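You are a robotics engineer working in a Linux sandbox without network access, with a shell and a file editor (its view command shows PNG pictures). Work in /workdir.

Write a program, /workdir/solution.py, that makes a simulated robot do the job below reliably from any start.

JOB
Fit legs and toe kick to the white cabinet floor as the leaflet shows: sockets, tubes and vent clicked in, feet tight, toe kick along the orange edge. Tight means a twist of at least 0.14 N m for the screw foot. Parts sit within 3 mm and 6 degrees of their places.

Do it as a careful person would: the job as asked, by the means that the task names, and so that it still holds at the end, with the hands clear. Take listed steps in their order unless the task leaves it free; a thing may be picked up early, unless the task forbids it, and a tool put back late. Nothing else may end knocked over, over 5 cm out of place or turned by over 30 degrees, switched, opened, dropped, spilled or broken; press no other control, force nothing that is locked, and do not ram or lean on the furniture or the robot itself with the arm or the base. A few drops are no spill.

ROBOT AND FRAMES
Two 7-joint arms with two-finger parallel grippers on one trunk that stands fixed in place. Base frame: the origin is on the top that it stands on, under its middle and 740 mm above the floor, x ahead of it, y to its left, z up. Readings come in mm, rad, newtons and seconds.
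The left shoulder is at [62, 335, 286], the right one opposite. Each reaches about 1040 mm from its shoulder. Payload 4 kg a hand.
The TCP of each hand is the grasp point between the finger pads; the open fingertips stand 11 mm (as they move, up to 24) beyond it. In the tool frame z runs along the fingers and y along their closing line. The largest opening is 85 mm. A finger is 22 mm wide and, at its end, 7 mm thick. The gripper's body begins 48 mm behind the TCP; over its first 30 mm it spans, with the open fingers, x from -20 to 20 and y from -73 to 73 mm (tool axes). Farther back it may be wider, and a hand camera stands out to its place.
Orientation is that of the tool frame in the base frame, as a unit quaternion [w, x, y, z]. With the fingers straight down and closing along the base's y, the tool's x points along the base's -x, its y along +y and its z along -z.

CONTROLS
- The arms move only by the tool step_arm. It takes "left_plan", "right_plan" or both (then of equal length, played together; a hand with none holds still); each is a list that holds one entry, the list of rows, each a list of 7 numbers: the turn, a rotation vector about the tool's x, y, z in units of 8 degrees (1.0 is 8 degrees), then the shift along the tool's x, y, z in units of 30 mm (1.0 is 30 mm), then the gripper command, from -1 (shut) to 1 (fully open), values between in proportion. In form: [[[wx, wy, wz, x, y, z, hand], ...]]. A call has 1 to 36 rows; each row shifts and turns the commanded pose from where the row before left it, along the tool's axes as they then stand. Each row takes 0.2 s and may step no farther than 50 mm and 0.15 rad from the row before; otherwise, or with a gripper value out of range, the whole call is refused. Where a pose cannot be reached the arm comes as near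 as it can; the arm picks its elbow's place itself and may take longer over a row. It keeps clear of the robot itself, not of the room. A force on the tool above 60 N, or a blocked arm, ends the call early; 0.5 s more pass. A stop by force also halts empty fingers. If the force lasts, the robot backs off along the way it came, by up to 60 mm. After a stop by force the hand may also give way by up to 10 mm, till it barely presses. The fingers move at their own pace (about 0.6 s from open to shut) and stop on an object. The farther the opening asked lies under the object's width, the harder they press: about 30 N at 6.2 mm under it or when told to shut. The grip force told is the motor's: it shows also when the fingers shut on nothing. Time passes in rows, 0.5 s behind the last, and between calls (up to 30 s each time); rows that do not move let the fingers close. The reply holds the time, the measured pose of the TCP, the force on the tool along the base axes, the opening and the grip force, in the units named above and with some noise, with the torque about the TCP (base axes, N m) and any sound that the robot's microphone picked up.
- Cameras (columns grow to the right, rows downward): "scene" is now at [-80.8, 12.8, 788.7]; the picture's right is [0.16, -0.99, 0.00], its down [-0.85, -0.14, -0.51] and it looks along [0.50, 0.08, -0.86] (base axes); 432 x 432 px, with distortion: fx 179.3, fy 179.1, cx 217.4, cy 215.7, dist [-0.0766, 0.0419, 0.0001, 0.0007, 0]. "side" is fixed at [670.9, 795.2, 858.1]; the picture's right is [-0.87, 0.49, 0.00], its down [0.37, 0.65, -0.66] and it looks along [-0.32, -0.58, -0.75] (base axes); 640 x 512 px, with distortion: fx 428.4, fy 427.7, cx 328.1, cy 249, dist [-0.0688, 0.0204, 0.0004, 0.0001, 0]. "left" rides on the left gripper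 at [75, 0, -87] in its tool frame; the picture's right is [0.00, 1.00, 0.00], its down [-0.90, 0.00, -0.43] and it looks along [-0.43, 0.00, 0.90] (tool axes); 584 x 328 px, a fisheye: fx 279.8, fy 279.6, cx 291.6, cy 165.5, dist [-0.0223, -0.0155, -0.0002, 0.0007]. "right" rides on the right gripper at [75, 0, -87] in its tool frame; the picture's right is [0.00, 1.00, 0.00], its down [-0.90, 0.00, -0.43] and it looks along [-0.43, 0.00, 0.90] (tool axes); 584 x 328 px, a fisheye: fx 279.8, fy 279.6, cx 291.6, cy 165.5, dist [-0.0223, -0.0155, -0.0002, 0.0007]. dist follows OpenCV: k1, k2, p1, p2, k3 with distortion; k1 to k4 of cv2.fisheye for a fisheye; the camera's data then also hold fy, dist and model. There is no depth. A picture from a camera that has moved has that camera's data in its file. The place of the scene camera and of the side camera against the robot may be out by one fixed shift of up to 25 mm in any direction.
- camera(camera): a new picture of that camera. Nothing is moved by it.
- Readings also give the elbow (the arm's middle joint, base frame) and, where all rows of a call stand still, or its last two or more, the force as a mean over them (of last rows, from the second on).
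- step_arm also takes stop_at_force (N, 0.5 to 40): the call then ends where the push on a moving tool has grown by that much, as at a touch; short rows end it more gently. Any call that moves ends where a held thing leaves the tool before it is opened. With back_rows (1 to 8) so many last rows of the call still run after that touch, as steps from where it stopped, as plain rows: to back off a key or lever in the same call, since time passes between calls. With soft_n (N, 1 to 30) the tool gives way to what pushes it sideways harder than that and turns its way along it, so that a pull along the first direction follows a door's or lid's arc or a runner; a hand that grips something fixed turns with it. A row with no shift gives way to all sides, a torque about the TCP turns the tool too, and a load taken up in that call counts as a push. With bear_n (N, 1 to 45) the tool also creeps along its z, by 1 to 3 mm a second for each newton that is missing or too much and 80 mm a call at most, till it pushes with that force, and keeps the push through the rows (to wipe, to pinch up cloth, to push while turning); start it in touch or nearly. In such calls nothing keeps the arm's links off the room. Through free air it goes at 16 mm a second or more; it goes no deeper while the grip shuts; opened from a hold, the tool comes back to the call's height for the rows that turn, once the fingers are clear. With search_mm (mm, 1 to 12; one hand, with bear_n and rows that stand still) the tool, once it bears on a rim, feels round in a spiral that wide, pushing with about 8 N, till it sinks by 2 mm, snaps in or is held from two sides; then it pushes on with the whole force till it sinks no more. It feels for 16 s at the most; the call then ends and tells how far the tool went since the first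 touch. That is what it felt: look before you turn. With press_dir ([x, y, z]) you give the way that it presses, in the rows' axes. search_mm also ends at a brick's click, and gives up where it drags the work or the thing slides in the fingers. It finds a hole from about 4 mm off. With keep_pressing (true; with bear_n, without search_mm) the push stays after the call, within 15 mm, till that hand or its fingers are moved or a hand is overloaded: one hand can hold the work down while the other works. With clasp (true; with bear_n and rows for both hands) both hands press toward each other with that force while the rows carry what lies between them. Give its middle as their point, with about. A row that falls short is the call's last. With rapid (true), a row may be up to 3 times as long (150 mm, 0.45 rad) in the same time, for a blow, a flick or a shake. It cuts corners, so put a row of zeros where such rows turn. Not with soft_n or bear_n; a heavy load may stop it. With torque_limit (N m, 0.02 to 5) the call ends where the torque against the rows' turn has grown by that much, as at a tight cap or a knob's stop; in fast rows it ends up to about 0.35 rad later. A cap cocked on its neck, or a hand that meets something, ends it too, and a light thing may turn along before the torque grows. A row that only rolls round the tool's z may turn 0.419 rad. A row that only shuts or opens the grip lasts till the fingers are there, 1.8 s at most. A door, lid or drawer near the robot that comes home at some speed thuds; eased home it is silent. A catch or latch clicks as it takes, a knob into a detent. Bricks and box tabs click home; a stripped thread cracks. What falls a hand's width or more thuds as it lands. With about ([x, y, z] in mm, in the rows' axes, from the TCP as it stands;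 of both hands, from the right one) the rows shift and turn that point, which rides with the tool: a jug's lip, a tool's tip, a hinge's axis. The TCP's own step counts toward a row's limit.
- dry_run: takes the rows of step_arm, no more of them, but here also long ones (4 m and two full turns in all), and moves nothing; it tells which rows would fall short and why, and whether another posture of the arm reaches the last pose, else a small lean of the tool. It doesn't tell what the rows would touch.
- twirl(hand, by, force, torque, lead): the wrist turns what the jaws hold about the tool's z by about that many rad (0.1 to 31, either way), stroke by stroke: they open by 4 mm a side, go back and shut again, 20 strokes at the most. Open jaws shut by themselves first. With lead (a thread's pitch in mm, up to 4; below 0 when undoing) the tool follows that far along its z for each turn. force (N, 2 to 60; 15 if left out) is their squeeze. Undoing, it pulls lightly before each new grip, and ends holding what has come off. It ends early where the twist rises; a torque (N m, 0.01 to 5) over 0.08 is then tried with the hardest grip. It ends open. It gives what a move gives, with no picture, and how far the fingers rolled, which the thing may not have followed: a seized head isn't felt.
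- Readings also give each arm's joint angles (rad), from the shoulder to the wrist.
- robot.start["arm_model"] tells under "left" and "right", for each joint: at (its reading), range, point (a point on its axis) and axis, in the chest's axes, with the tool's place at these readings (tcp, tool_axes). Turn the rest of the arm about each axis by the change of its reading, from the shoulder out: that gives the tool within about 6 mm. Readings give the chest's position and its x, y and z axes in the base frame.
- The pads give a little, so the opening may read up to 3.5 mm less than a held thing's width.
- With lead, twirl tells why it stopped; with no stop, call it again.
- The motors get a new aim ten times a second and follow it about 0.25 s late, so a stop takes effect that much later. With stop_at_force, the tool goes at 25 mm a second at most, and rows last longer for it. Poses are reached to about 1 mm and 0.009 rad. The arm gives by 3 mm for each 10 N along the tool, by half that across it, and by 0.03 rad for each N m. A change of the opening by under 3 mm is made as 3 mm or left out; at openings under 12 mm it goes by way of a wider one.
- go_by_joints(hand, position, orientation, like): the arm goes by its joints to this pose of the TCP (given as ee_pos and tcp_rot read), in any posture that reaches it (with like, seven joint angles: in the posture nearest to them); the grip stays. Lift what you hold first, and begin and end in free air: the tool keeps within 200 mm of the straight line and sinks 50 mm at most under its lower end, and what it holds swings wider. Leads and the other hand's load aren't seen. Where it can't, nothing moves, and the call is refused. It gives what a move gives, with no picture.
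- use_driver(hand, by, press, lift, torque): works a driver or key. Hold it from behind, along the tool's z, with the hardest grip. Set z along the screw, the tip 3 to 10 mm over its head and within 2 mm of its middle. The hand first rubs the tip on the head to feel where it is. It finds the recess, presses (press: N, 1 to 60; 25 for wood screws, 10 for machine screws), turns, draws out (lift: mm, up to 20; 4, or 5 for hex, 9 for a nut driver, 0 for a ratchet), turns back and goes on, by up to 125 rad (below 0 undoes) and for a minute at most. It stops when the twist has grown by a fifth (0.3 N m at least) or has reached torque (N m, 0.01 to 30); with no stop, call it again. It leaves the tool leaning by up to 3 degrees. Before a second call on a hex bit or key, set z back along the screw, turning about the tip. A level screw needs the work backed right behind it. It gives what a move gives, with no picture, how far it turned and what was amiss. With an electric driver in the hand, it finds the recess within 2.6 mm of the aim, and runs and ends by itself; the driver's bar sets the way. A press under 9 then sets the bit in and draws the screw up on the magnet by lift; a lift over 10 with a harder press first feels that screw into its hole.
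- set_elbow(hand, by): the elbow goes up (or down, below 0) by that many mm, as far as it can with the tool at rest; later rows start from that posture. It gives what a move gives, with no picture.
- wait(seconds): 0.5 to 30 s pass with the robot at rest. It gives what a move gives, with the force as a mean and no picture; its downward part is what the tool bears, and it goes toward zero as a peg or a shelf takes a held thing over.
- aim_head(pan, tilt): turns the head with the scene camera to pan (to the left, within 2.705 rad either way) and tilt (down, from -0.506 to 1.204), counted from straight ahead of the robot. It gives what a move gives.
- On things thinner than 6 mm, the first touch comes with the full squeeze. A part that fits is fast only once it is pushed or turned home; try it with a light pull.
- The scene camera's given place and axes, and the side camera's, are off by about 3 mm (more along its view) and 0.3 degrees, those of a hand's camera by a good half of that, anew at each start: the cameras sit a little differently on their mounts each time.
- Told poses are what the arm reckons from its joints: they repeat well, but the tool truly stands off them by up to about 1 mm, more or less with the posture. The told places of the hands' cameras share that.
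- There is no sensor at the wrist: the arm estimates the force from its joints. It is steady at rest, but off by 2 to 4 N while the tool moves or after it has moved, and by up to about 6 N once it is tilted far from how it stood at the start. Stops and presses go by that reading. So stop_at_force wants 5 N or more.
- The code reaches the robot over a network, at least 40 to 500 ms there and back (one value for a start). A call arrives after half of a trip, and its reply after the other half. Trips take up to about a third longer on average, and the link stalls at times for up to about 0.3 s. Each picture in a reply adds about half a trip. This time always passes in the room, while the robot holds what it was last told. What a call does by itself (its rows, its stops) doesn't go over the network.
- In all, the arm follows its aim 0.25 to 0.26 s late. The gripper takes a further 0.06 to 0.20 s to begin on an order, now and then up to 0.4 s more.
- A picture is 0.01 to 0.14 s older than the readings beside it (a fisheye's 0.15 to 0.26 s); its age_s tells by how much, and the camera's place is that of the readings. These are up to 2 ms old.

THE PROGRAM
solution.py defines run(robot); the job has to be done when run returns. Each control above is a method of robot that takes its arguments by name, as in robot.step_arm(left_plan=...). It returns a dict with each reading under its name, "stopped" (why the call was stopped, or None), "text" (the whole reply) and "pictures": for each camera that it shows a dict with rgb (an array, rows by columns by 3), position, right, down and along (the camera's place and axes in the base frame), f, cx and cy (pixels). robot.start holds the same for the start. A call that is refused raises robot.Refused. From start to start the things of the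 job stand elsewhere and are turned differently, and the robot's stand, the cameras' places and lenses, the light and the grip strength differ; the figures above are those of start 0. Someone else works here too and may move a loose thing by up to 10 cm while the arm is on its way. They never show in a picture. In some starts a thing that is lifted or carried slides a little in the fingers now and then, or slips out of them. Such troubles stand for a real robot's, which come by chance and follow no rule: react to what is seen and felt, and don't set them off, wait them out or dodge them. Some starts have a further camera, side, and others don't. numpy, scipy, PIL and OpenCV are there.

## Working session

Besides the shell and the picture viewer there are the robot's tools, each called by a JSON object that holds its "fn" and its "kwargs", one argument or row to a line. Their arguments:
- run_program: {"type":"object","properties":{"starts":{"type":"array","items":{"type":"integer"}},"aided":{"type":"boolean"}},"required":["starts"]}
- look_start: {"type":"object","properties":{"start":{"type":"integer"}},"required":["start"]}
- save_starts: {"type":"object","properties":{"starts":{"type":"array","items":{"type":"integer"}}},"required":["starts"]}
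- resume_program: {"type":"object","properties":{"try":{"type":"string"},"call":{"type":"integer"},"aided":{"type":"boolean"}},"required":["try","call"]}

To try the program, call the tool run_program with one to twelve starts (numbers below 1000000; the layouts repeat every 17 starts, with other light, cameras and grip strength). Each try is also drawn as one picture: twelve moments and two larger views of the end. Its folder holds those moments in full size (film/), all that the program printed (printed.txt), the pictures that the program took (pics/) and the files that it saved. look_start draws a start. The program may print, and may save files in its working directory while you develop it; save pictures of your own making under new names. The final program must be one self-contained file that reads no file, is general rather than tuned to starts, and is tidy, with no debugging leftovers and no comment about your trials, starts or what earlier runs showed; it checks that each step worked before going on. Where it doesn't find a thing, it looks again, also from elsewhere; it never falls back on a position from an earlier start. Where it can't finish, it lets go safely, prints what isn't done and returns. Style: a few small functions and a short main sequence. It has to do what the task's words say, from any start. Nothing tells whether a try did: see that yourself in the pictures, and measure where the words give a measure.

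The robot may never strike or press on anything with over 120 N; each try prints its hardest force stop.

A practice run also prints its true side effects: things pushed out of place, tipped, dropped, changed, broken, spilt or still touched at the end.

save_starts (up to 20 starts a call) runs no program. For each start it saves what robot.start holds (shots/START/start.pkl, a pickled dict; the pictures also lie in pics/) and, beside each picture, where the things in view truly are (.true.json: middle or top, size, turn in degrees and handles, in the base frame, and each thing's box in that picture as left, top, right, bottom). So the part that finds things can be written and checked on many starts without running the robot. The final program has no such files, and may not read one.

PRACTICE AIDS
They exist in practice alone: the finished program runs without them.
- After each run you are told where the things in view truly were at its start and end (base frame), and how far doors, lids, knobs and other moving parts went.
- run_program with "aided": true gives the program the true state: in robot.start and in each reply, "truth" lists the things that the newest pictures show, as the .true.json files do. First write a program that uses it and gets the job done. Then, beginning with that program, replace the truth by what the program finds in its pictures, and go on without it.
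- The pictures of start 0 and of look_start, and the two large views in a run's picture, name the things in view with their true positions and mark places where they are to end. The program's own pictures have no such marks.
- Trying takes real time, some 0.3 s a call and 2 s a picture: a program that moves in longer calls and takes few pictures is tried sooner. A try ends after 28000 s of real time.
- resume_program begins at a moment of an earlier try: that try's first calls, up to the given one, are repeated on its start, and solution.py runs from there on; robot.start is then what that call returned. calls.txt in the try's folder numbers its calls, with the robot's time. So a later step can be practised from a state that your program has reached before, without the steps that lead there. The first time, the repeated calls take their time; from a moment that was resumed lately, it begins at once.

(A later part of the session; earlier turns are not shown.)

```bash
cd /workdir; cat src/d_vision.py src/e_find.py
```

```text
# ---------------------------------------------------------------- seeing

MAST = [box((-132, 66), (-34, 34), (70, 108), ROBOT), Round(46, 0, 0, 75, ROBOT)] + [
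    box((-40 - 0.235 * z, 20 - 0.235 * z), (-28, 28), (108 + z, 148 + z), ROBOT) for z in range(0, 400, 40)]


LEVELS = {0: (1, 1), HOLLOW: (0.15, 0.15), DARK: (0.15, 0.5), LIGHT: (0.7, 2.0), METAL: (0.25, 0.55), WHITE: (1.5, 2.4)}  # side, top


def ramp(values, zero, one):
    return np.clip((values - zero) / (one - zero), 0, 1)


def robot_clouds(robot):
    """Clouds of points, each round a convex piece of the robot."""
    clouds = [solid.skin(20) for solid in MAST]
    ball = 56 * unit(box((-1, 1), (-1, 1), (-1, 1), ROBOT).skin(1))
    for hand, arm in robot.arms.items():
        clouds += [apply(robot.pose(hand), cloud) for cloud in finger_clouds(robot.width(hand))]
        clouds.append(Round(50, 0, 0, arm.shoulder[2] + 55, ROBOT, *arm.points[0, :2]).skin(30))
        spine = robot.skeleton(hand)[:-3]
        clouds += [np.vstack([a + ball, b + ball]) for a, b in zip(spine, spine[1:])]
    return clouds


def finger_clouds(width):
    clouds = [solid.skin(8) for solid in finger_solids(width)]
    for i, side in ((2, -1), (5, 1)):
        clouds[i] = np.vstack([clouds[i] - [0, 0, 7], box((-18, 18), (20 * side, 72 * side), (-90, -66), ROBOT).skin(8)])
    return clouds + [box((-36, 36), (-40, 40), (-100, -82), ROBOT).skin(8)]


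class View:
    """A picture from a hand's fisheye camera."""

    def __init__(self, picture, hand, hidden, panel=None):
        """hidden: clouds of points, each round a convex piece of the robot."""
        self.hand, self.picture, self.hidden = hand, picture, hidden
        self.pose = frame(*picture["position"])
        self.pose[:3, :3] = np.transpose([picture["right"], picture["down"], picture["along"]])
        self.pose[:3, :3] = Rotation.from_matrix(self.pose[:3, :3]).as_matrix()
        red, green, blue = cv2.split(picture["rgb"].astype(np.float32))
        tint = green - (red + blue) / 2
        table = (tint > 0.12 * green) & (green > np.maximum(blue, 40))
        level, cast = (np.median(green[table]), np.median(tint[table])) if table.sum() > 2000 else (100.0, 20.0)
        self.level, self.tint, self.warmth = green / level, tint / cast, (red - blue) / level
        self.lay_panel(panel)

    @property
    def eye(self):
        return self.pose[:3, 3]

    def project(self, points):
        x, y, z = np.moveaxis((points - self.eye) @ self.pose[:3, :3], -1, 0)
        radius = np.hypot(x, y) + 1e-9
        angle = np.minimum(np.arctan2(radius, z), 1.45)
        scale = angle * np.polyval([*self.picture["dist"][::-1], 1], angle ** 2) / radius
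        lens = self.picture
        return np.stack([lens["f"] * x * scale + lens["cx"], lens["fy"] * y * scale + lens["cy"]], -1)

    def covered(self, clouds):
        mask = np.zeros(self.level.shape, np.uint8)
        for cloud in clouds:
            ahead = cloud[unit(cloud - self.eye) @ self.pose[:3, 2] > 0.15]
            if len(ahead) > 2:
                cv2.fillConvexPoly(mask, cv2.convexHull(np.round(self.project(ahead)).astype(np.int32)), 1)
        return mask

    @cached_property
    def free(self):
        """1 where the picture shows the room, 0 at its rim and where the robot is in the way."""
        rows, columns = np.indices(self.level.shape)
        inside = np.hypot(columns - self.picture["cx"], rows - self.picture["cy"]) < 0.96 * self.picture["f"]
        return (inside & (cv2.dilate(self.covered(self.hidden), np.ones((5, 5))) == 0)).astype(np.float32)

    def hide(self, cloud):
        self.free *= cv2.dilate(self.covered([cloud]), np.ones((7, 7))) == 0

    def close_up(self):
        """The same view for what the hand holds, which only its own fingers can hide."""
        view = copy(self)
        view.hidden = [cloud for cloud in self.hidden if norm(cloud.mean(0) - self.eye) < 150]
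        vars(view).pop("free", None)
        return view

    def lay_panel(self, panel):
        """Note where the cabinet floor's top lies in the picture."""
        self.on_panel = self.covered([] if panel is None else [apply(panel, PANEL_FACE)]).astype(np.float32)
        vars(self).pop("classes", None)

    @cached_property
    def classes(self):
        """How far each pixel is ground (table or cabinet floor), dark or light, and whether it counts."""
        ground = ramp(self.tint / np.maximum(self.level, 0.05), 0.35, 0.65) * ramp(self.level, 0.28, 0.45)
        seen = self.on_panel * self.free > 0
        if seen.sum() > 500:
            ground = np.maximum(ground, seen * ramp(self.level / np.percentile(self.level[seen], 70), 0.8, 0.9))
        rest = (1 - ground) * ramp(abs(self.warmth) / np.maximum(self.level, 0.6), 0.3, 0.16)
        light = ramp(self.level, 0.65, 0.95)
        classes = np.dstack([ground, rest * (1 - light), rest * light, np.ones_like(light)])
        return (classes * self.free[..., None]).astype(np.float32)


def sample(image, pixels):
    return cv2.remap(image, pixels.astype(np.float32), None, cv2.INTER_LINEAR)


def expected_level(view, kind, pose, points):
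    """How bright the view should be in line with these points of the part's frame; the table is 1."""
    eye = apply(inv(pose), view.eye[None])[0]
    rays = unit(points - eye + np.array([[0, 0, 0], [0.013, 0.007, 0], [0, 0.005, 0.011], [-0.004, 0.012, -0.006]])[:, None])
    depths, shades = kind.cast(eye, rays)
    hits = rays * np.minimum(depths, 1e4)[..., None]
    normals = np.linalg.svd((hits - hits.mean(0)).swapaxes(0, 1))[2][:, 2]
    upward = ramp(-np.sign((normals * rays[0]).sum(1)) * (normals @ pose[2, :3]), 0.1, 0.9)
    side, top = np.transpose([LEVELS[shade] for shade in shades[0]])
    on_panel = (kind.name != PANEL.name) * sample(view.on_panel, view.project(apply(pose, points))[None])[0]
    top = np.minimum(top, 2.4 - 1.1 * on_panel)     # before the cabinet floor even a light part looks dim
    return np.where(shades[0], side + upward * (top - side), 1 + 1.3 * on_panel)


def outline(view, kind, pose):
    """Points of the part at which the view should show an edge, ways across it, and the step in brightness."""
    eye = apply(inv(pose), view.eye[None])[0]
    spacing = norm(eye - kind.middle) / 70
    points, ways = (np.vstack(some) for some in zip(*(solid.edges(spacing, eye) for solid in kind.solids)))
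    across = unit(np.cross(ways, points - eye))
    before, after = (expected_level(view, kind, pose, points + 0.15 * side * across) for side in (-1, 1))
    shown = (abs(np.log(after / before)) > 0.5) & (sample(view.free, view.project(apply(pose, points))[None])[0] > 0.99)
    return points[shown], across[shown], (after - before)[shown]


def edge_profiles(view, kind, place, values, offsets):
    """Edge strength across each point of the outline, and how each value moves those points, in pixels."""
    pose = place(view, values)
    points, across, steps = outline(view, kind, pose)
    if not len(points):
        return np.zeros((0, len(offsets))), np.zeros((0, len(values)))
    pixels = view.project(apply(pose, points))
    normals = unit(view.project(apply(pose, points + 0.1 * across)) - pixels)
    moves = [((view.project(apply(place(view, values + 0.01 * step), points)) - pixels) * normals).sum(1) / 0.01
             for step in np.eye(len(values))]
    normals = normals[:, None]
    line, sideways = pixels[:, None] + offsets[:, None] * normals, normals[..., ::-1] * [1, -1]
    rise = sum(way * sample(view.level, line + 0.7 * way * normals + side * sideways)
               for way, side in product((-1, 1), (-1, 0, 1))) / 3
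    shiny = kind is VENT        # it may mirror anything
    strength = abs(rise) / 1.2 if shiny else np.maximum(rise * np.sign(steps)[:, None], 0) / (abs(steps)[:, None] + 0.15)
    return strength * (sample(view.free, line) > 0.99), np.transpose(moves)


def fit(views, kind, place, spread, start=None):
    """Lay the part's outline on the edges in the views.

    place(view, values) gives its pose; spread tells how far from zero each value may well be.
    Returns the values, the share of the outline that lies on edges, and the values' uncertainty.
    """
    spread = np.array(spread, float)
    values = np.zeros(len(spread)) if start is None else np.array(start, float)
    random = np.random.default_rng(0)
    for stage in range(4):
        span = 6 if stage or start is not None else 40
        offsets = np.arange(-span, span + 0.1, 0.5)
        strength, moves = map(np.vstack, zip(*(edge_profiles(view, kind, place, values, offsets) for view in views)))
        if len(moves) < 12:
            return values, 0.0, spread
        change = np.zeros(len(values))
        for scale in (1.0, 0.4, 0.15) if span > 6 else ():
            tries = change + scale * spread * random.normal(size=(1500, len(values))) * (np.arange(1500)[:, None] > 0)
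            blurred = cv2.GaussianBlur(strength, (0, 1), 1 + 2 * scale)
            columns = np.clip(np.round(2 * (tries @ moves.T + span)).astype(int), 0, len(offsets) - 1)
            merit = (blurred / (blurred + 0.12))[np.arange(len(moves)), columns].mean(1)
            change = tries[np.argmax(merit - 0.008 * ((tries / spread) ** 2).sum(1))]
        for window in (2.0, 1.5, 1.2, 1.0, 1.0, 1.0, 1.0, 1.0):
            nearby = np.exp(-0.5 * ((offsets - (moves @ change)[:, None]) / window) ** 2)
            energy = (nearby * strength ** 2).sum(1) + 1e-9
            found = (nearby * strength ** 2) @ offsets / energy
            trust = energy / (energy + 0.012 * nearby.sum(1)) / (1 + ((found - moves @ change) / (0.5 * window)) ** 2)
            stiffness = moves.T @ (trust[:, None] * moves) + np.diag(spread ** -2.0)
            change = np.linalg.solve(stiffness, moves.T @ (trust * found) - values / spread ** 2)
        values = values + change
    return values, float((trust > 0.3).mean()), np.sqrt(np.diag(inv(stiffness)))


def fit_resting(views, thing, spread=(3, 3, 5)):
    """The thing's pose slid and turned on its support to suit the views, and how well it then suits them."""
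    middle, pose = thing.middle, thing.pose
    turns = len(thing.kind.yaws(pose, 30)) > 1

    def place(view, values):
        return frame(*middle + values[[0, 1, 3]], yaw=values[2] * turns) @ frame(*-middle) @ pose

    values, share, _ = fit(views, thing.kind, place, [*spread, 3 if thing.kind is BOARD and len(views) > 1 else 1e-3])
    return place(None, values), share


def fit_held(view, kind, tool, hold, spread):
    """The tool's pose in the held part's frame as the view shows it, and how well that suits the view.

    spread: for a level shift, a slide along the tool's x and its z, a turn between the pads and one about the part's axis.
    """
    def place(view, values):
        x, y, along, deep, pitch, yaw = values
        return shifted(tool, x, y) @ frame(along, 0, 18 + deep, pitch=pitch) @ frame(z=-18) @ inv(hold) @ frame(yaw=yaw)

    values, share, _ = fit([view], kind, place, [spread[0], *spread])
    return inv(place(None, values)) @ tool, share


def peg_turn(view, tool, hold):
    """By how many degrees a held socket must be turned to have its pegs where the view shows them."""
    pose = tool @ inv(hold)
    eye = apply(inv(pose), view.eye[None])[0]
    points = lattice(np.arange(-40, 40, 0.5), np.arange(-40, 40, 0.5), [0.0])[:, :, 0]
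    pixels = view.project(apply(pose, points))
    shown = np.isinf(Round(25.6, 0, 10.7, 37, DARK).entry(eye, unit(points - eye))) & (sample(view.free, pixels) > 0.99)
    darkness = ramp(sample(view.level, pixels), 0.6, 0.35) * shown
    usual = cv2.blur(darkness, (41, 41)) / (cv2.blur(1.0 * shown, (41, 41)) + 1e-6)
    evidence = darkness * -np.log(np.clip(usual, 0.2, 1)) - (1 - darkness)      # a dark backdrop says nothing
    shown &= abs(norm(points, axis=-1) - 22) < 9

    def merit(turn):
        back = frame(yaw=-turn)
        spot = apply(back, eye[None])[0]
        return evidence[shown][SOCKET.cast(spot, unit(apply(back, points[shown]) - spot))[1] > 0].sum()

    rough = frame(yaw=-max(range(-44, 46, 2), key=merit)) @ hold
    return np.degrees(turn_of(hold @ inv(fit_held(view, SOCKET, tool, rough, (1, 0.2, 0.2, 0.01, 3))[0]))[2])


def chamfer_evidence(view, pose):
    """Above zero if the view shows the vent's lead-in chamfers at its foot, as the pose has them; below if at its top."""
    def place(view, values):
        return pose @ frame(z=19) @ frame(*values) @ frame(z=-19)

    pose = place(None, fit([view], VENT, place, (0.5, 4, 1, 0.7, 0.7, 0.7))[0])
    eye, evidence = apply(inv(pose), view.eye[None])[0], 0.0
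    for (a, b, sign), side, up in product(CHAMFER_LINES, (-1, 1), (-1, 1)):
        points = (np.linspace(a, b, 6) - VENT.middle) * [side, np.sign(eye[1]), up] + VENT.middle
        pixels = view.project(apply(pose, points))
        shown = VENT_CORE.cast(eye, unit(points - eye))[0] > norm(points - eye, axis=1) - 1
        if shown.all() and sample(view.free, pixels[None]).min() > 0.99:
            way = pixels[-1] - pixels[0]
            across = np.arange(-4, 4.1, 0.5)[:, None] * unit(way)[::-1] * [1, -1]
            profile = np.log(sample(view.level, pixels[:, None] + across).mean(0) + 0.15)
            slope = abs(profile[2:] - profile[:-2])
            peak = max((slope[5:-5] - (slope[2:-8] + slope[8:-2]) / 2).max(), 0)
            evidence += up * sign * (peak / (peak + 0.03) - 0.35) * min(norm(way) / 8, 1)
    return evidence


def calibrate(views, panel):
    """The cabinet floor's pose, and for each hand the shift and turn that its camera's told pose needs."""
    def correction(hand, values):
        x, y, z, *angles = values[3:].reshape(2, 6)[HANDS.index(hand)]
        return frame(x, y, z, *angles)

    def place(view, values):
        pose = panel @ frame(values[0], values[1], 0, values[2])
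        return pose if view is None else view.pose @ inv(correction(view.hand, values)) @ inv(view.pose) @ pose

    values, _, _ = fit(views, PANEL, place, [3, 3, 1] + 2 * [2, 2, 2, 0.25, 0.25, 0.25], np.zeros(15))
    return place(None, values), {hand: correction(hand, values) for hand in HANDS}


# ---------------------------------------------------------------- finding things

PIXEL = 3.0
EVIDENCE = {0: (1, -0.6, -1.5), HOLLOW: (-1, 1, -1), DARK: (-1, 1, -1), LIGHT: (-1, -0.3, 1), METAL: (-1, 0.3, 1),
            WHITE: (-1, -1, 1)}   # what ground, dark and light say for a shade; 0 is the margin round a part


def level_points(cells, z):
    return np.concatenate([cells, (z + 0 * cells[..., 0])[..., None]], -1)


@lru_cache(None)
def stencil(kind, rest, yaw):
    """The part as seen from above: for each layer of height, what each cell says for it."""
    pose = frame(yaw=yaw) @ kind.rests[rest]
    reach = np.ceil(abs(apply(pose, kind.points)[:, :2]).max(0) / PIXEL) + 4
    cells = level_points(PIXEL * lattice(*(np.arange(-n, n + 1) for n in reach)), 0)
    eye = apply(inv(pose), np.array([[0, 0, 1e5]]))[0]
    depth, shades = kind.cast(eye, unit(apply(inv(pose), cells) - eye))
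    heights = np.where(shades, 1e5 - depth, -1).astype(np.float32)
    margin = np.where(cv2.dilate(heights, disc(1)) < 0, cv2.dilate(heights, disc(3)), -1)
    heights = np.where(shades, heights, margin)
    shades[shades == HOLLOW] = DARK if kind is not PANEL else WHITE
    weights = np.zeros(shades.shape + (3,), np.float32)
    for shade in np.unique(shades):
        group = (shades == shade) & (heights >= 0)
        weights[group] = np.array(EVIDENCE[shade]) / group.sum() / len(np.unique(shades))
    layers = 8 * np.round(heights / 8)
    return {z: weights * (layers == z)[..., None] for z in np.unique(layers[heights >= 0])}


def best_views(views, thing, count=3):
    """The views that show the thing largest, from above and with the least in the way."""
    def merit(view):
        sight = view.eye - thing.middle
        shown = sample(view.free, view.project(apply(thing.pose, thing.kind.points[::7]))[None]).mean()
        return shown ** 2 * sight[2] ** 2 / norm(sight) ** 4
    merits = np.array([merit(view) for view in views])
    return [views[i] for i in np.argsort(-merits)[:count] if merits[i] > 0.15 * merits.max()]


def support_under(panel, points):
    """The height of the table or the cabinet floor under the points."""
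    if panel is None:
        return np.zeros(points.shape[:-1])
    return PANEL_TOP * (abs((points[..., :2] - panel[:2, 3]) @ panel[:2, :2]) < (113, 180)).all(-1)


class Search:
    """A search for parts in a stretch of the table, in the views laid over each other at several heights."""

    def __init__(self, views, panel, low=(-100, -790), high=(760, 790)):
        self.views, self.layers = views, {}
        self.cells = lattice(*(np.arange(a, b, PIXEL) for a, b in zip(low, high)))
        self.support = support_under(panel, self.cells)

    def layer(self, z):
        if z not in self.layers:
            points, total = level_points(self.cells, self.support + z), 1e-4
            for view in self.views:
                distance = norm(view.eye - points, axis=-1)
                weight = ((view.eye[2] - points[..., 2]) / distance) ** 6 * (400 / distance) ** 2
                total = total + weight[..., None] * sample(view.classes, view.project(points))
            self.layers[z] = (total[..., :3] / (total[..., 3:] + 0.02)).astype(np.float32)
        return self.layers[z]

    def scores(self, kind, rest, yaw):
        total = 0
        for z, weights in stencil(kind, rest, yaw).items():
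            rows, columns = np.array(weights.shape[:2]) // 2
            layer = cv2.copyMakeBorder(self.layer(z), rows, rows, columns, columns, cv2.BORDER_CONSTANT)
            total = total + cv2.matchTemplate(layer, weights, cv2.TM_CCORR)
        return total

    def find(self, kind, count, barred=False, doubt=0.0):
        """Likely places of the part as (merit, thing), up to count for each resting pose.

        barred: cells to leave out. doubt: what an unusual resting pose loses in merit; None leaves those out.
        """
        size, found = np.ptp(kind.points, axis=0).max(), []
        for rest, (_, _, unusual) in enumerate(kind.leans):
            if unusual and doubt is None:
                continue
            yaws = kind.yaws(kind.rests[rest], 5 if size > 100 else 15)
            scores = np.array([self.scores(kind, rest, yaw) for yaw in yaws])
            best = np.where(barred, -1, scores.max(0))
            for _ in range(count):
                cell = np.unravel_index(best.argmax(), best.shape)
                if best[cell] < 0.12:
                    break
                pose = frame(*self.cells[cell], self.support[cell], yaws[scores[:, cell[0], cell[1]].argmax()])
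                thing = Thing(kind, pose @ kind.rests[rest], belief=float(rest == 0))
                views = best_views(self.views, thing)
                for spread in ((5, 5, 2) if size > 200 else (3, 3, 7), (1.5, 1.5, 1.5)):
                    thing.pose, share = fit_resting(views, thing, spread)
                found.append((best[cell] + share - (doubt if unusual else 0), thing))
                best[norm(self.cells - self.cells[cell], axis=-1) < 28] = -1
        return sorted(found, key=lambda entry: -entry[0])


def footprint(thing, cells, margin):
    """Which cells of an even grid lie under the thing, or within the margin of it."""
    size = cells[1, 0, 0] - cells[0, 0, 0]
    mask = np.zeros(cells.shape[:2], np.uint8)
    corners = np.round((apply(thing.pose, thing.kind.points)[:, :2] - cells[0, 0]) / size).astype(np.int32)
    cv2.fillConvexPoly(mask, cv2.convexHull(corners[:, ::-1].copy()), 1)
    return cv2.dilate(mask, disc(margin / size)) > 0


def disc(radius):
    return cv2.getStructuringElement(cv2.MORPH_ELLIPSE, (2 * round(radius) + 1,) * 2)


def overlap(a, b):
    """Whether two things cannot both be where they are thought to be."""
    def depth(one, two):
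        points = apply(inv(two.pose) @ one.pose, np.vstack([one.kind.middle, one.kind.points]))
        return (np.ptp(two.kind.points, axis=0) / 2 - abs(points - two.kind.middle)).min(1).max()
    return norm(a.middle - b.middle) < 220 and max(depth(a, b), depth(b, a)) > 7


def alike(a, b):
    return a.kind is b.kind and norm(a.middle - b.middle) < 8 and abs(a.pose[2, 2] - b.pose[2, 2]) < 0.2


def orange_side_first(views, panel):
    """The cabinet floor's pose, turned so that the orange edge lies toward its -x."""
    def orange(x):
        edge = apply(panel, lattice([x - 2, x, x + 2], np.arange(-70, 71, 10), [9, PANEL_TOP]).reshape(1, -1, 3))
        return sum((sample(view.warmth * view.free, view.project(edge)) > 0.8).sum() for view in views)
    return panel if orange(-113) >= orange(113) else panel @ frame(yaw=180)


def bare_cells(views, panel):
    """Which cells of the relief some view shows as bare table or cabinet floor."""
    cells = Relief.cells()
    points = level_points(cells, support_under(panel, cells) + 2)
    bare = np.zeros(Relief.SHAPE, bool)
    for view in views:
        steep = unit(view.eye - points)[..., 2] > 0.6
        bare |= steep & (sample(view.classes[..., 0].copy(), view.project(points)) > 0.6)
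    return bare


def table_and_leaflet(bare):
    """The cells of the table, and those under the leaflet: the one wide thing on it that is not the cabinet floor."""
    def filled(mask):
        count, labels, stats, _ = cv2.connectedComponentsWithStats(mask)
        if count < 2:
            return mask > 0
        largest = cv2.findNonZero((labels == 1 + stats[1:, cv2.CC_STAT_AREA].argmax()).astype(np.uint8))
        return cv2.fillConvexPoly(np.zeros_like(mask), cv2.convexHull(largest), 1) > 0

    table = filled(cv2.morphologyEx(bare.astype(np.uint8), cv2.MORPH_OPEN, disc(3)))
    hidden = (table & ~bare).astype(np.uint8)
    return table, filled(cv2.morphologyEx(hidden, cv2.MORPH_OPEN, np.ones((45, 130), np.uint8)))
```

```bash
cd /workdir; cat src/f_plan.py src/g_place.py
```

```text
# ---------------------------------------------------------------- choosing grasps

HOVER = 70.0


def opening_for(width):
    return min(85.0, width + 10)


def hover_over(tools):
    """The poses from which the tool comes down, with the part staying between the pads."""
    across = tools[..., :3, 1]
    hovers = tools.copy()
    hovers[..., :3, 3] += HOVER * unit(np.array([0, 0, 1]) - across * across[..., 2:])
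    return hovers


def postures_for(arm, tools, relief, neighbour):
    """For each tool pose, a posture at the hover from which the arm can come down, and its cost (inf if none)."""
    postures, costs = np.zeros((len(tools), 7)), np.full(len(tools), np.inf)
    for swivel in (0.0, 0.7, -0.7, 1.3, -1.3):
        todo = np.flatnonzero(np.isinf(costs) & (norm(tools[:, :3, 3] - 310 * tools[:, :3, 2] - arm.shoulder, axis=1) < 735))
        if not len(todo):
            break
        low, good = arm.reach(tools[todo], swivel)
        if not good.any():
            continue
        todo, low = todo[good], low[good]
        high, good = arm.follow(hover_over(tools[todo]), low, 4)
        good &= abs(high - low).max(1) < 0.9
        good &= np.minimum(link_room(arm, low, relief, neighbour), link_room(arm, high, relief, neighbour)) > 0
        room = np.minimum(*(np.minimum(q - arm.limits[:, 0], arm.limits[:, 1] - q).min(1) for q in (low, high)))
        strain = 0.3 * abs(swivel) + 3 * np.maximum(0.3 - room, 0) + 2 * np.maximum(0.6 - low[:, 3], 0)
        postures[todo[good]], costs[todo[good]] = high[good], strain[good]
    return postures, costs


def tool_costs(tools, widths, relief, least=0.8):
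    """What speaks against these tool poses round a resting part: leaning and tight room; inf if they don't fit."""
    costs = np.full(len(tools), np.inf)
    lean, roll = np.arccos(np.clip(-tools[:, 2, 2], -1, 1)), abs(tools[:, 2, 1])
    for width in np.unique(widths):
        todo = np.flatnonzero((widths == width) & (lean < 1.35) & (roll < 0.52))
        cloud = np.vstack([gripper_points(opening_for(width))] + [tip.skin(8) for tip in finger_solids(width + 4)[::3]])
        for points in (cloud[::9], cloud):
            todo = todo[relief.clearance(tools[todo], points) > least]
        todo = todo[relief.clearance(hover_over(tools[todo]), cloud[::3]) > 10]
        roomy = gripper_points(opening_for(width), 6.0)
        roomy = roomy[roomy[:, 2] < tip_reach(width) - 12]
        tight = relief.clearance(tools[todo], roomy) < 0
        costs[todo] = 0.8 * lean[todo] ** 2 + 2 * roll[todo] + 0.6 * tight
    return costs


Options = namedtuple("Options", "costs tools postures")     # each by pose, grasp and spin


def options(kind, poses, relief, arms, grasp=None):
    """For each hand: what it costs to hold the part at each pose by each grasp, at each spin about its axis.

    arms: for each hand, its arm and the skeleton of the other one. grasp: the only one to consider, with some leniency.
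    """
    holds, widths = kind.grasps[:2] if grasp is None else (grasp.hold[None], np.array([grasp.width]))
    spins = np.array([frame(yaw=yaw) for yaw in np.arange(0, 360, 360 / (kind.symmetry or 24))])
    tools = np.array(poses)[:, None, None] @ spins @ holds[:, None]
    flat = tools.reshape(-1, 4, 4)
    common = tool_costs(flat, np.broadcast_to(widths[:, None], tools.shape[:3]).ravel(), relief, -2 if grasp else 0.8)
    fitting, found = np.isfinite(common), {}
    for hand, (arm, neighbour) in arms.items():
        costs, postures = common.copy(), np.zeros((len(flat), 7))
        postures[fitting], strain = postures_for(arm, flat[fitting], relief, neighbour)
        costs[fitting] += strain
        found[hand] = Options(costs.reshape(tools.shape[:3]), tools, postures.reshape(*tools.shape[:3], 7))
    return found


def may_fit_with(kind, holds, widths):
    """Which grasps will do for fitting the part, not just for moving it."""
    upright = -holds[:, 2, 2]
    if kind is SOCKET:      # the camera has to see the pegs
        sight = unit(apply(holds, np.array([[75.0, 0, -87]]))[:, 0])
        return (widths < 45) & (upright > 0.6) & (sight[:, 2] < 0.8)
    if kind is FOOT:        # the wrist has to turn it
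        return (widths > 45) & (upright > 0.995)
    if kind is VENT:
        return (widths < 20) & (abs(holds[:, 1, 3]) < 12) & (upright > 0.85)
    return upright > {TUBE: 0.45, CLIP: 0.8, BOARD: 0.9}[kind]


# ---------------------------------------------------------------- the workplace

CAMERA = frame(75, 0, -87, pitch=-25.4)     # about where a hand's camera sits in the tool frame; it looks along z
COUNTS = {BOARD: 1, SOCKET: 4, CLIP: 2, TUBE: 4, FOOT: 4, VENT: 1}
SURVEY = {"left": [(570, 170), (330, 170), (90, 170), (90, 510), (330, 510), (570, 510)],
          "right": [(90, -510), (330, -510), (570, -510), (570, -170), (330, -170), (90, -170)]}


class Workplace:
    """What is known of the table, and the moves that keep clear of all that is on it."""

    def __init__(self, controls):
        self.robot = Robot(controls)
        self.corrections = {hand: np.eye(4) for hand in HANDS}
        self.panel = None
        self.loose = []
        self.doubted = []       # parts that were not there at a closer look, or could not be grasped
        self.fitted = []        # (kind, pose in the cabinet floor's frame)
        self.surveys = 0
        cells = Relief.cells()
        self.fixed = np.where((abs(cells[..., 1]) < 30) & (cells[..., 0] < 22), 900, 0).astype(np.float32)
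        for arm in self.robot.arms.values():
            self.fixed[norm(cells - arm.points[0, :2], axis=-1) < 49] = arm.shoulder[2] + 55
        self.fixed = Relief(self.fixed, [Thing(Kind("mast", MAST[:2], []), np.eye(4))]).heights
        self.clutter = np.full(Relief.SHAPE, 110, np.float32)      # heights to reckon with until the table is seen
        self.leaflet = np.where(cells[..., 0] > 470, 295, 0).astype(np.float32)
        self.parks = {hand: arm.reach(frame(*arm.shoulder[:2] * [3, 1.8], 340, pitch=180)[None])[0][0]
                      for hand, arm in self.robot.arms.items()}

    def fitted_things(self):
        return [Thing(kind, self.panel @ pose) for kind, pose in self.fitted]

    def relief(self, without=None, floor=0):
        things = [] if self.panel is None else [Thing(PANEL, self.panel), *self.fitted_things(), *self.loose]
        heights = np.max([self.fixed, self.clutter, self.leaflet], axis=0).clip(floor)
        return Relief(heights, [thing for thing in things if thing is not without])

    def arms(self, hands=HANDS):
        """Each arm, with the skeleton of the other one when that is parked."""
        arms = self.robot.arms
        return {hand: (arms[hand], arms[other(hand)].skeleton(self.parks[other(hand)])) for hand in hands}

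    def cloud(self, hand):
        """Points round the gripper, in the tool frame."""
        return gripper_points(round(self.robot.width(hand)), 6.0)

    def travel(self, hand, posture):
        """Take the hand to the posture along a free path."""
        robot = self.robot
        path = Paths(robot.arms[hand], robot.angles(hand), posture, self.relief(floor=45), self.cloud(hand),
                     robot.skeleton(other(hand))).shortest()
        if path is None:
            raise Trouble("no free way for the arm")
        for waypoint in path:
            stopped = robot.swing(hand, waypoint)
            if stopped:
                raise Trouble(f"the arm stopped on its way: {stopped}")

    def raise_hands(self):
        for hand in HANDS:
            self.robot.nudge(hand, z=max(0, 350 - self.robot.pose(hand)[2, 3]), stride=40)

    def park(self, hand):
        posture = np.r_[self.parks[hand][:6], np.clip(self.robot.angles(hand)[6], -2.8, 2.8)]
        arm = self.robot.arms[hand]
        if norm(arm.spine(posture) - arm.spine(self.robot.angles(hand)), axis=1).max() > 60:
            self.travel(hand, posture)

    def look(self, hand):
        robot = self.robot
        robot.call("wait", seconds=0.5)
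        robot.call("camera", camera=hand)
        view = View(robot.reading["pictures"][hand], hand, robot_clouds(robot), self.panel)
        view.pose = view.pose @ self.corrections[hand]
        return view

    def look_from(self, hand, tools, penalties=0.0):
        """A view from the nearest of these tool poses that the hand can take, or None."""
        robot, relief = self.robot, self.relief()
        arm = robot.arms[hand]
        postures, good = arm.reach(tools)
        good &= link_room(arm, postures, relief, robot.skeleton(other(hand))) > 0
        good &= relief.clearance(tools, self.cloud(hand)) > 15
        if not good.any():
            return None
        self.travel(hand, postures[np.where(good, abs(postures - robot.angles(hand)).max(1) + penalties, np.inf).argmin()])
        return self.look(hand)

    def look_down(self, hand, x, y, height):
        """A view of the table from straight above, with the picture's long side across it if possible."""
        yaws, tilts, rises = lattice(np.arange(0, 360, 20), (8, -8), (0, 35, 70)).reshape(-1, 3).T
        tools = np.array([frame(x, y, height + rise, yaw, 180 + tilt) @ inv(CAMERA)
                          for yaw, tilt, rise in zip(yaws, tilts, rises)])
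        return self.look_from(hand, tools, 2 * abs(np.sin(np.radians(yaws))) + (tilts < 0) + rises / 30)

    def survey(self):
        """Look over the whole table and take stock of the cabinet floor, the loose parts and all else."""
        views, (ahead, aside) = [], ((0, 0), (-40, 60), (30, -60))[self.surveys % 3]
        self.surveys += 1
        for hand in HANDS:
            self.park(other(hand))
            views += filter(None, [self.look_down(hand, x + ahead, y + aside, 470) for x, y in SURVEY[hand]])
        if self.panel is None:
            found = Search(views, None).find(PANEL, 3)
            if not found or found[0][0] < 0.9:
                raise Trouble("the cabinet floor was not found")
            self.panel = orange_side_first(views, found[0][1].pose)
            self.take_stock(views)
            self.calibrate_cameras(views)
        else:
            self.take_stock(views)

    def take_stock(self, views):
        for view in views:
            view.lay_panel(self.panel)
        bare, cells = bare_cells(views, self.panel), Relief.cells()
        table, leaflet = table_and_leaflet(bare | footprint(Thing(PANEL, self.panel), cells, 12))
        search = Search(views, self.panel)
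        barred = sample((leaflet | ~table).astype(np.float32), (search.cells - Relief.CORNER)[..., ::-1] / Relief.CELL) > 0
        wanted = {kind: count - [k for k, _ in self.fitted].count(kind) for kind, count in COUNTS.items()}
        found = [entry for kind, count in wanted.items() if count
                 for entry in search.find(kind, count + 3, barred, 0.25 if self.loose else None)]
        self.loose = []
        for merit, thing in self.ranked(found):
            if merit > 0.7 and wanted[thing.kind] and self.has_room(thing):
                wanted[thing.kind] -= 1
                self.loose.append(thing)
        for thing in [Thing(PANEL, self.panel), *self.loose]:
            bare |= footprint(thing, cells, 10) & (thing.kind is not BOARD)     # the toe kick's stand stays
        height = 95 if wanted[BOARD] else 29     # a toe kick that was not found may be among the rest
        self.clutter = height * cv2.morphologyEx((~bare).astype(np.float32), cv2.MORPH_OPEN, disc(3))
        slope = np.minimum(10 + 1.85 * Relief.CELL * np.cumsum(leaflet, axis=0), 300) * leaflet
        self.leaflet = slope.astype(np.float32)

    def ranked(self, found):
        """The finds as (merit, thing), best first, with less merit for each time that the like was doubted."""
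        doubts = [sum(alike(thing, doubted) for doubted in self.doubted) for _, thing in found]
        return sorted(((merit - 0.2 * doubt, thing) for (merit, thing), doubt in zip(found, doubts)), key=lambda entry: -entry[0])

    def has_room(self, thing):
        return not any(overlap(thing, known) for known in self.loose + self.fitted_things())

    def calibrate_cameras(self, far_views):
        """Correct the told poses of both cameras by close views of the cabinet floor from opposite sides."""
        views = []
        for hand in reversed(HANDS):
            self.park(other(hand))
            for heading in (0, 180):
                turns, rises = lattice((0, -20, 20), (0, 40, 80)).reshape(-1, 2).T
                tools = np.array([self.panel @ frame(0, 0, 130 + rise, heading + turn, 180)
                                  for turn, rise in zip(turns, rises)])
                views += filter(None, [self.look_from(hand, tools, abs(turns) / 20 + rises / 20)])
        views += best_views(far_views, Thing(PANEL, self.panel), 4)
        self.panel, self.corrections = calibrate(views, self.panel)

    def assembly(self):
        """The cabinet floor with what is fitted to it, as one thing."""
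        solids = PANEL.solids + [solid.moved(pose) for kind, pose in self.fitted for solid in kind.solids]
        return Thing(Kind("cabinet floor", solids, []), self.panel)

    def follow_panel(self, view):
        """Correct the cabinet floor's pose by this view; returns how far it has moved."""
        before = self.panel
        fits = [fit_resting([view], self.assembly(), spread) for spread in ((1.5, 1.5, 0.5), (8, 8, 3))]
        pose, share = fits[fits[1][1] > fits[0][1] + 0.08]
        self.panel = pose if share > 0.35 else self.seek_panel(view.hand)
        return norm(apply(self.panel, PANEL_FACE) - apply(before, PANEL_FACE), axis=1).max()

    def seek_panel(self, hand):
        """Look for the cabinet floor from high above, after it has been moved."""
        view = self.look_down(hand, *self.panel[:2, 3], 470)
        if view is None:
            raise Trouble("the cabinet floor is not where it was")
        assembly, shifts = self.assembly().kind, lattice(*2 * [np.arange(-100, 101, 25)], [0]).reshape(-1, 3)
        fits = [fit_resting([view], Thing(assembly, shifted(self.panel, *shift)), (10, 10, 6)) for shift in shifts]
        return max(fits, key=lambda entry: entry[1])[0]

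    def find_near(self, views, kind, place):
        """Note a part of this kind that the views show near the place and that is not known yet, if there is one."""
        search = Search(views, self.panel, place[:2] - 200, place[:2] + 200)
        barred = Relief(self.leaflet, []).height(search.cells) > 0
        for merit, thing in self.ranked(search.find(kind, 6, barred, 0.1)):
            if merit > 0.85 and self.has_room(thing):
                thing.sure = any(alike(thing, doubted) for doubted in self.doubted)
                self.loose.append(thing)
                return True
        return False

    def seek(self, hand, kind, place):
        """Look for a part that has gone from the place: first round about it, then everywhere."""
        views = [self.look_down(hand, *place[:2] + (0, side), 340) for side in (-60, 60)]
        if not (any(views) and self.find_near(list(filter(None, views)), kind, place)):
            self.survey()

    def missing(self, view):
        """The loose parts near the camera in whose place the view shows bare ground."""
        def gone(thing):
            classes = sample(view.classes, view.project(apply(thing.pose, thing.kind.points))[None])[0].mean(0)
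            return norm(thing.middle - view.eye) < 330 and classes[3] > 0.6 and classes[0] > 0.7 * classes[3]
        return list(filter(gone, self.loose))
```

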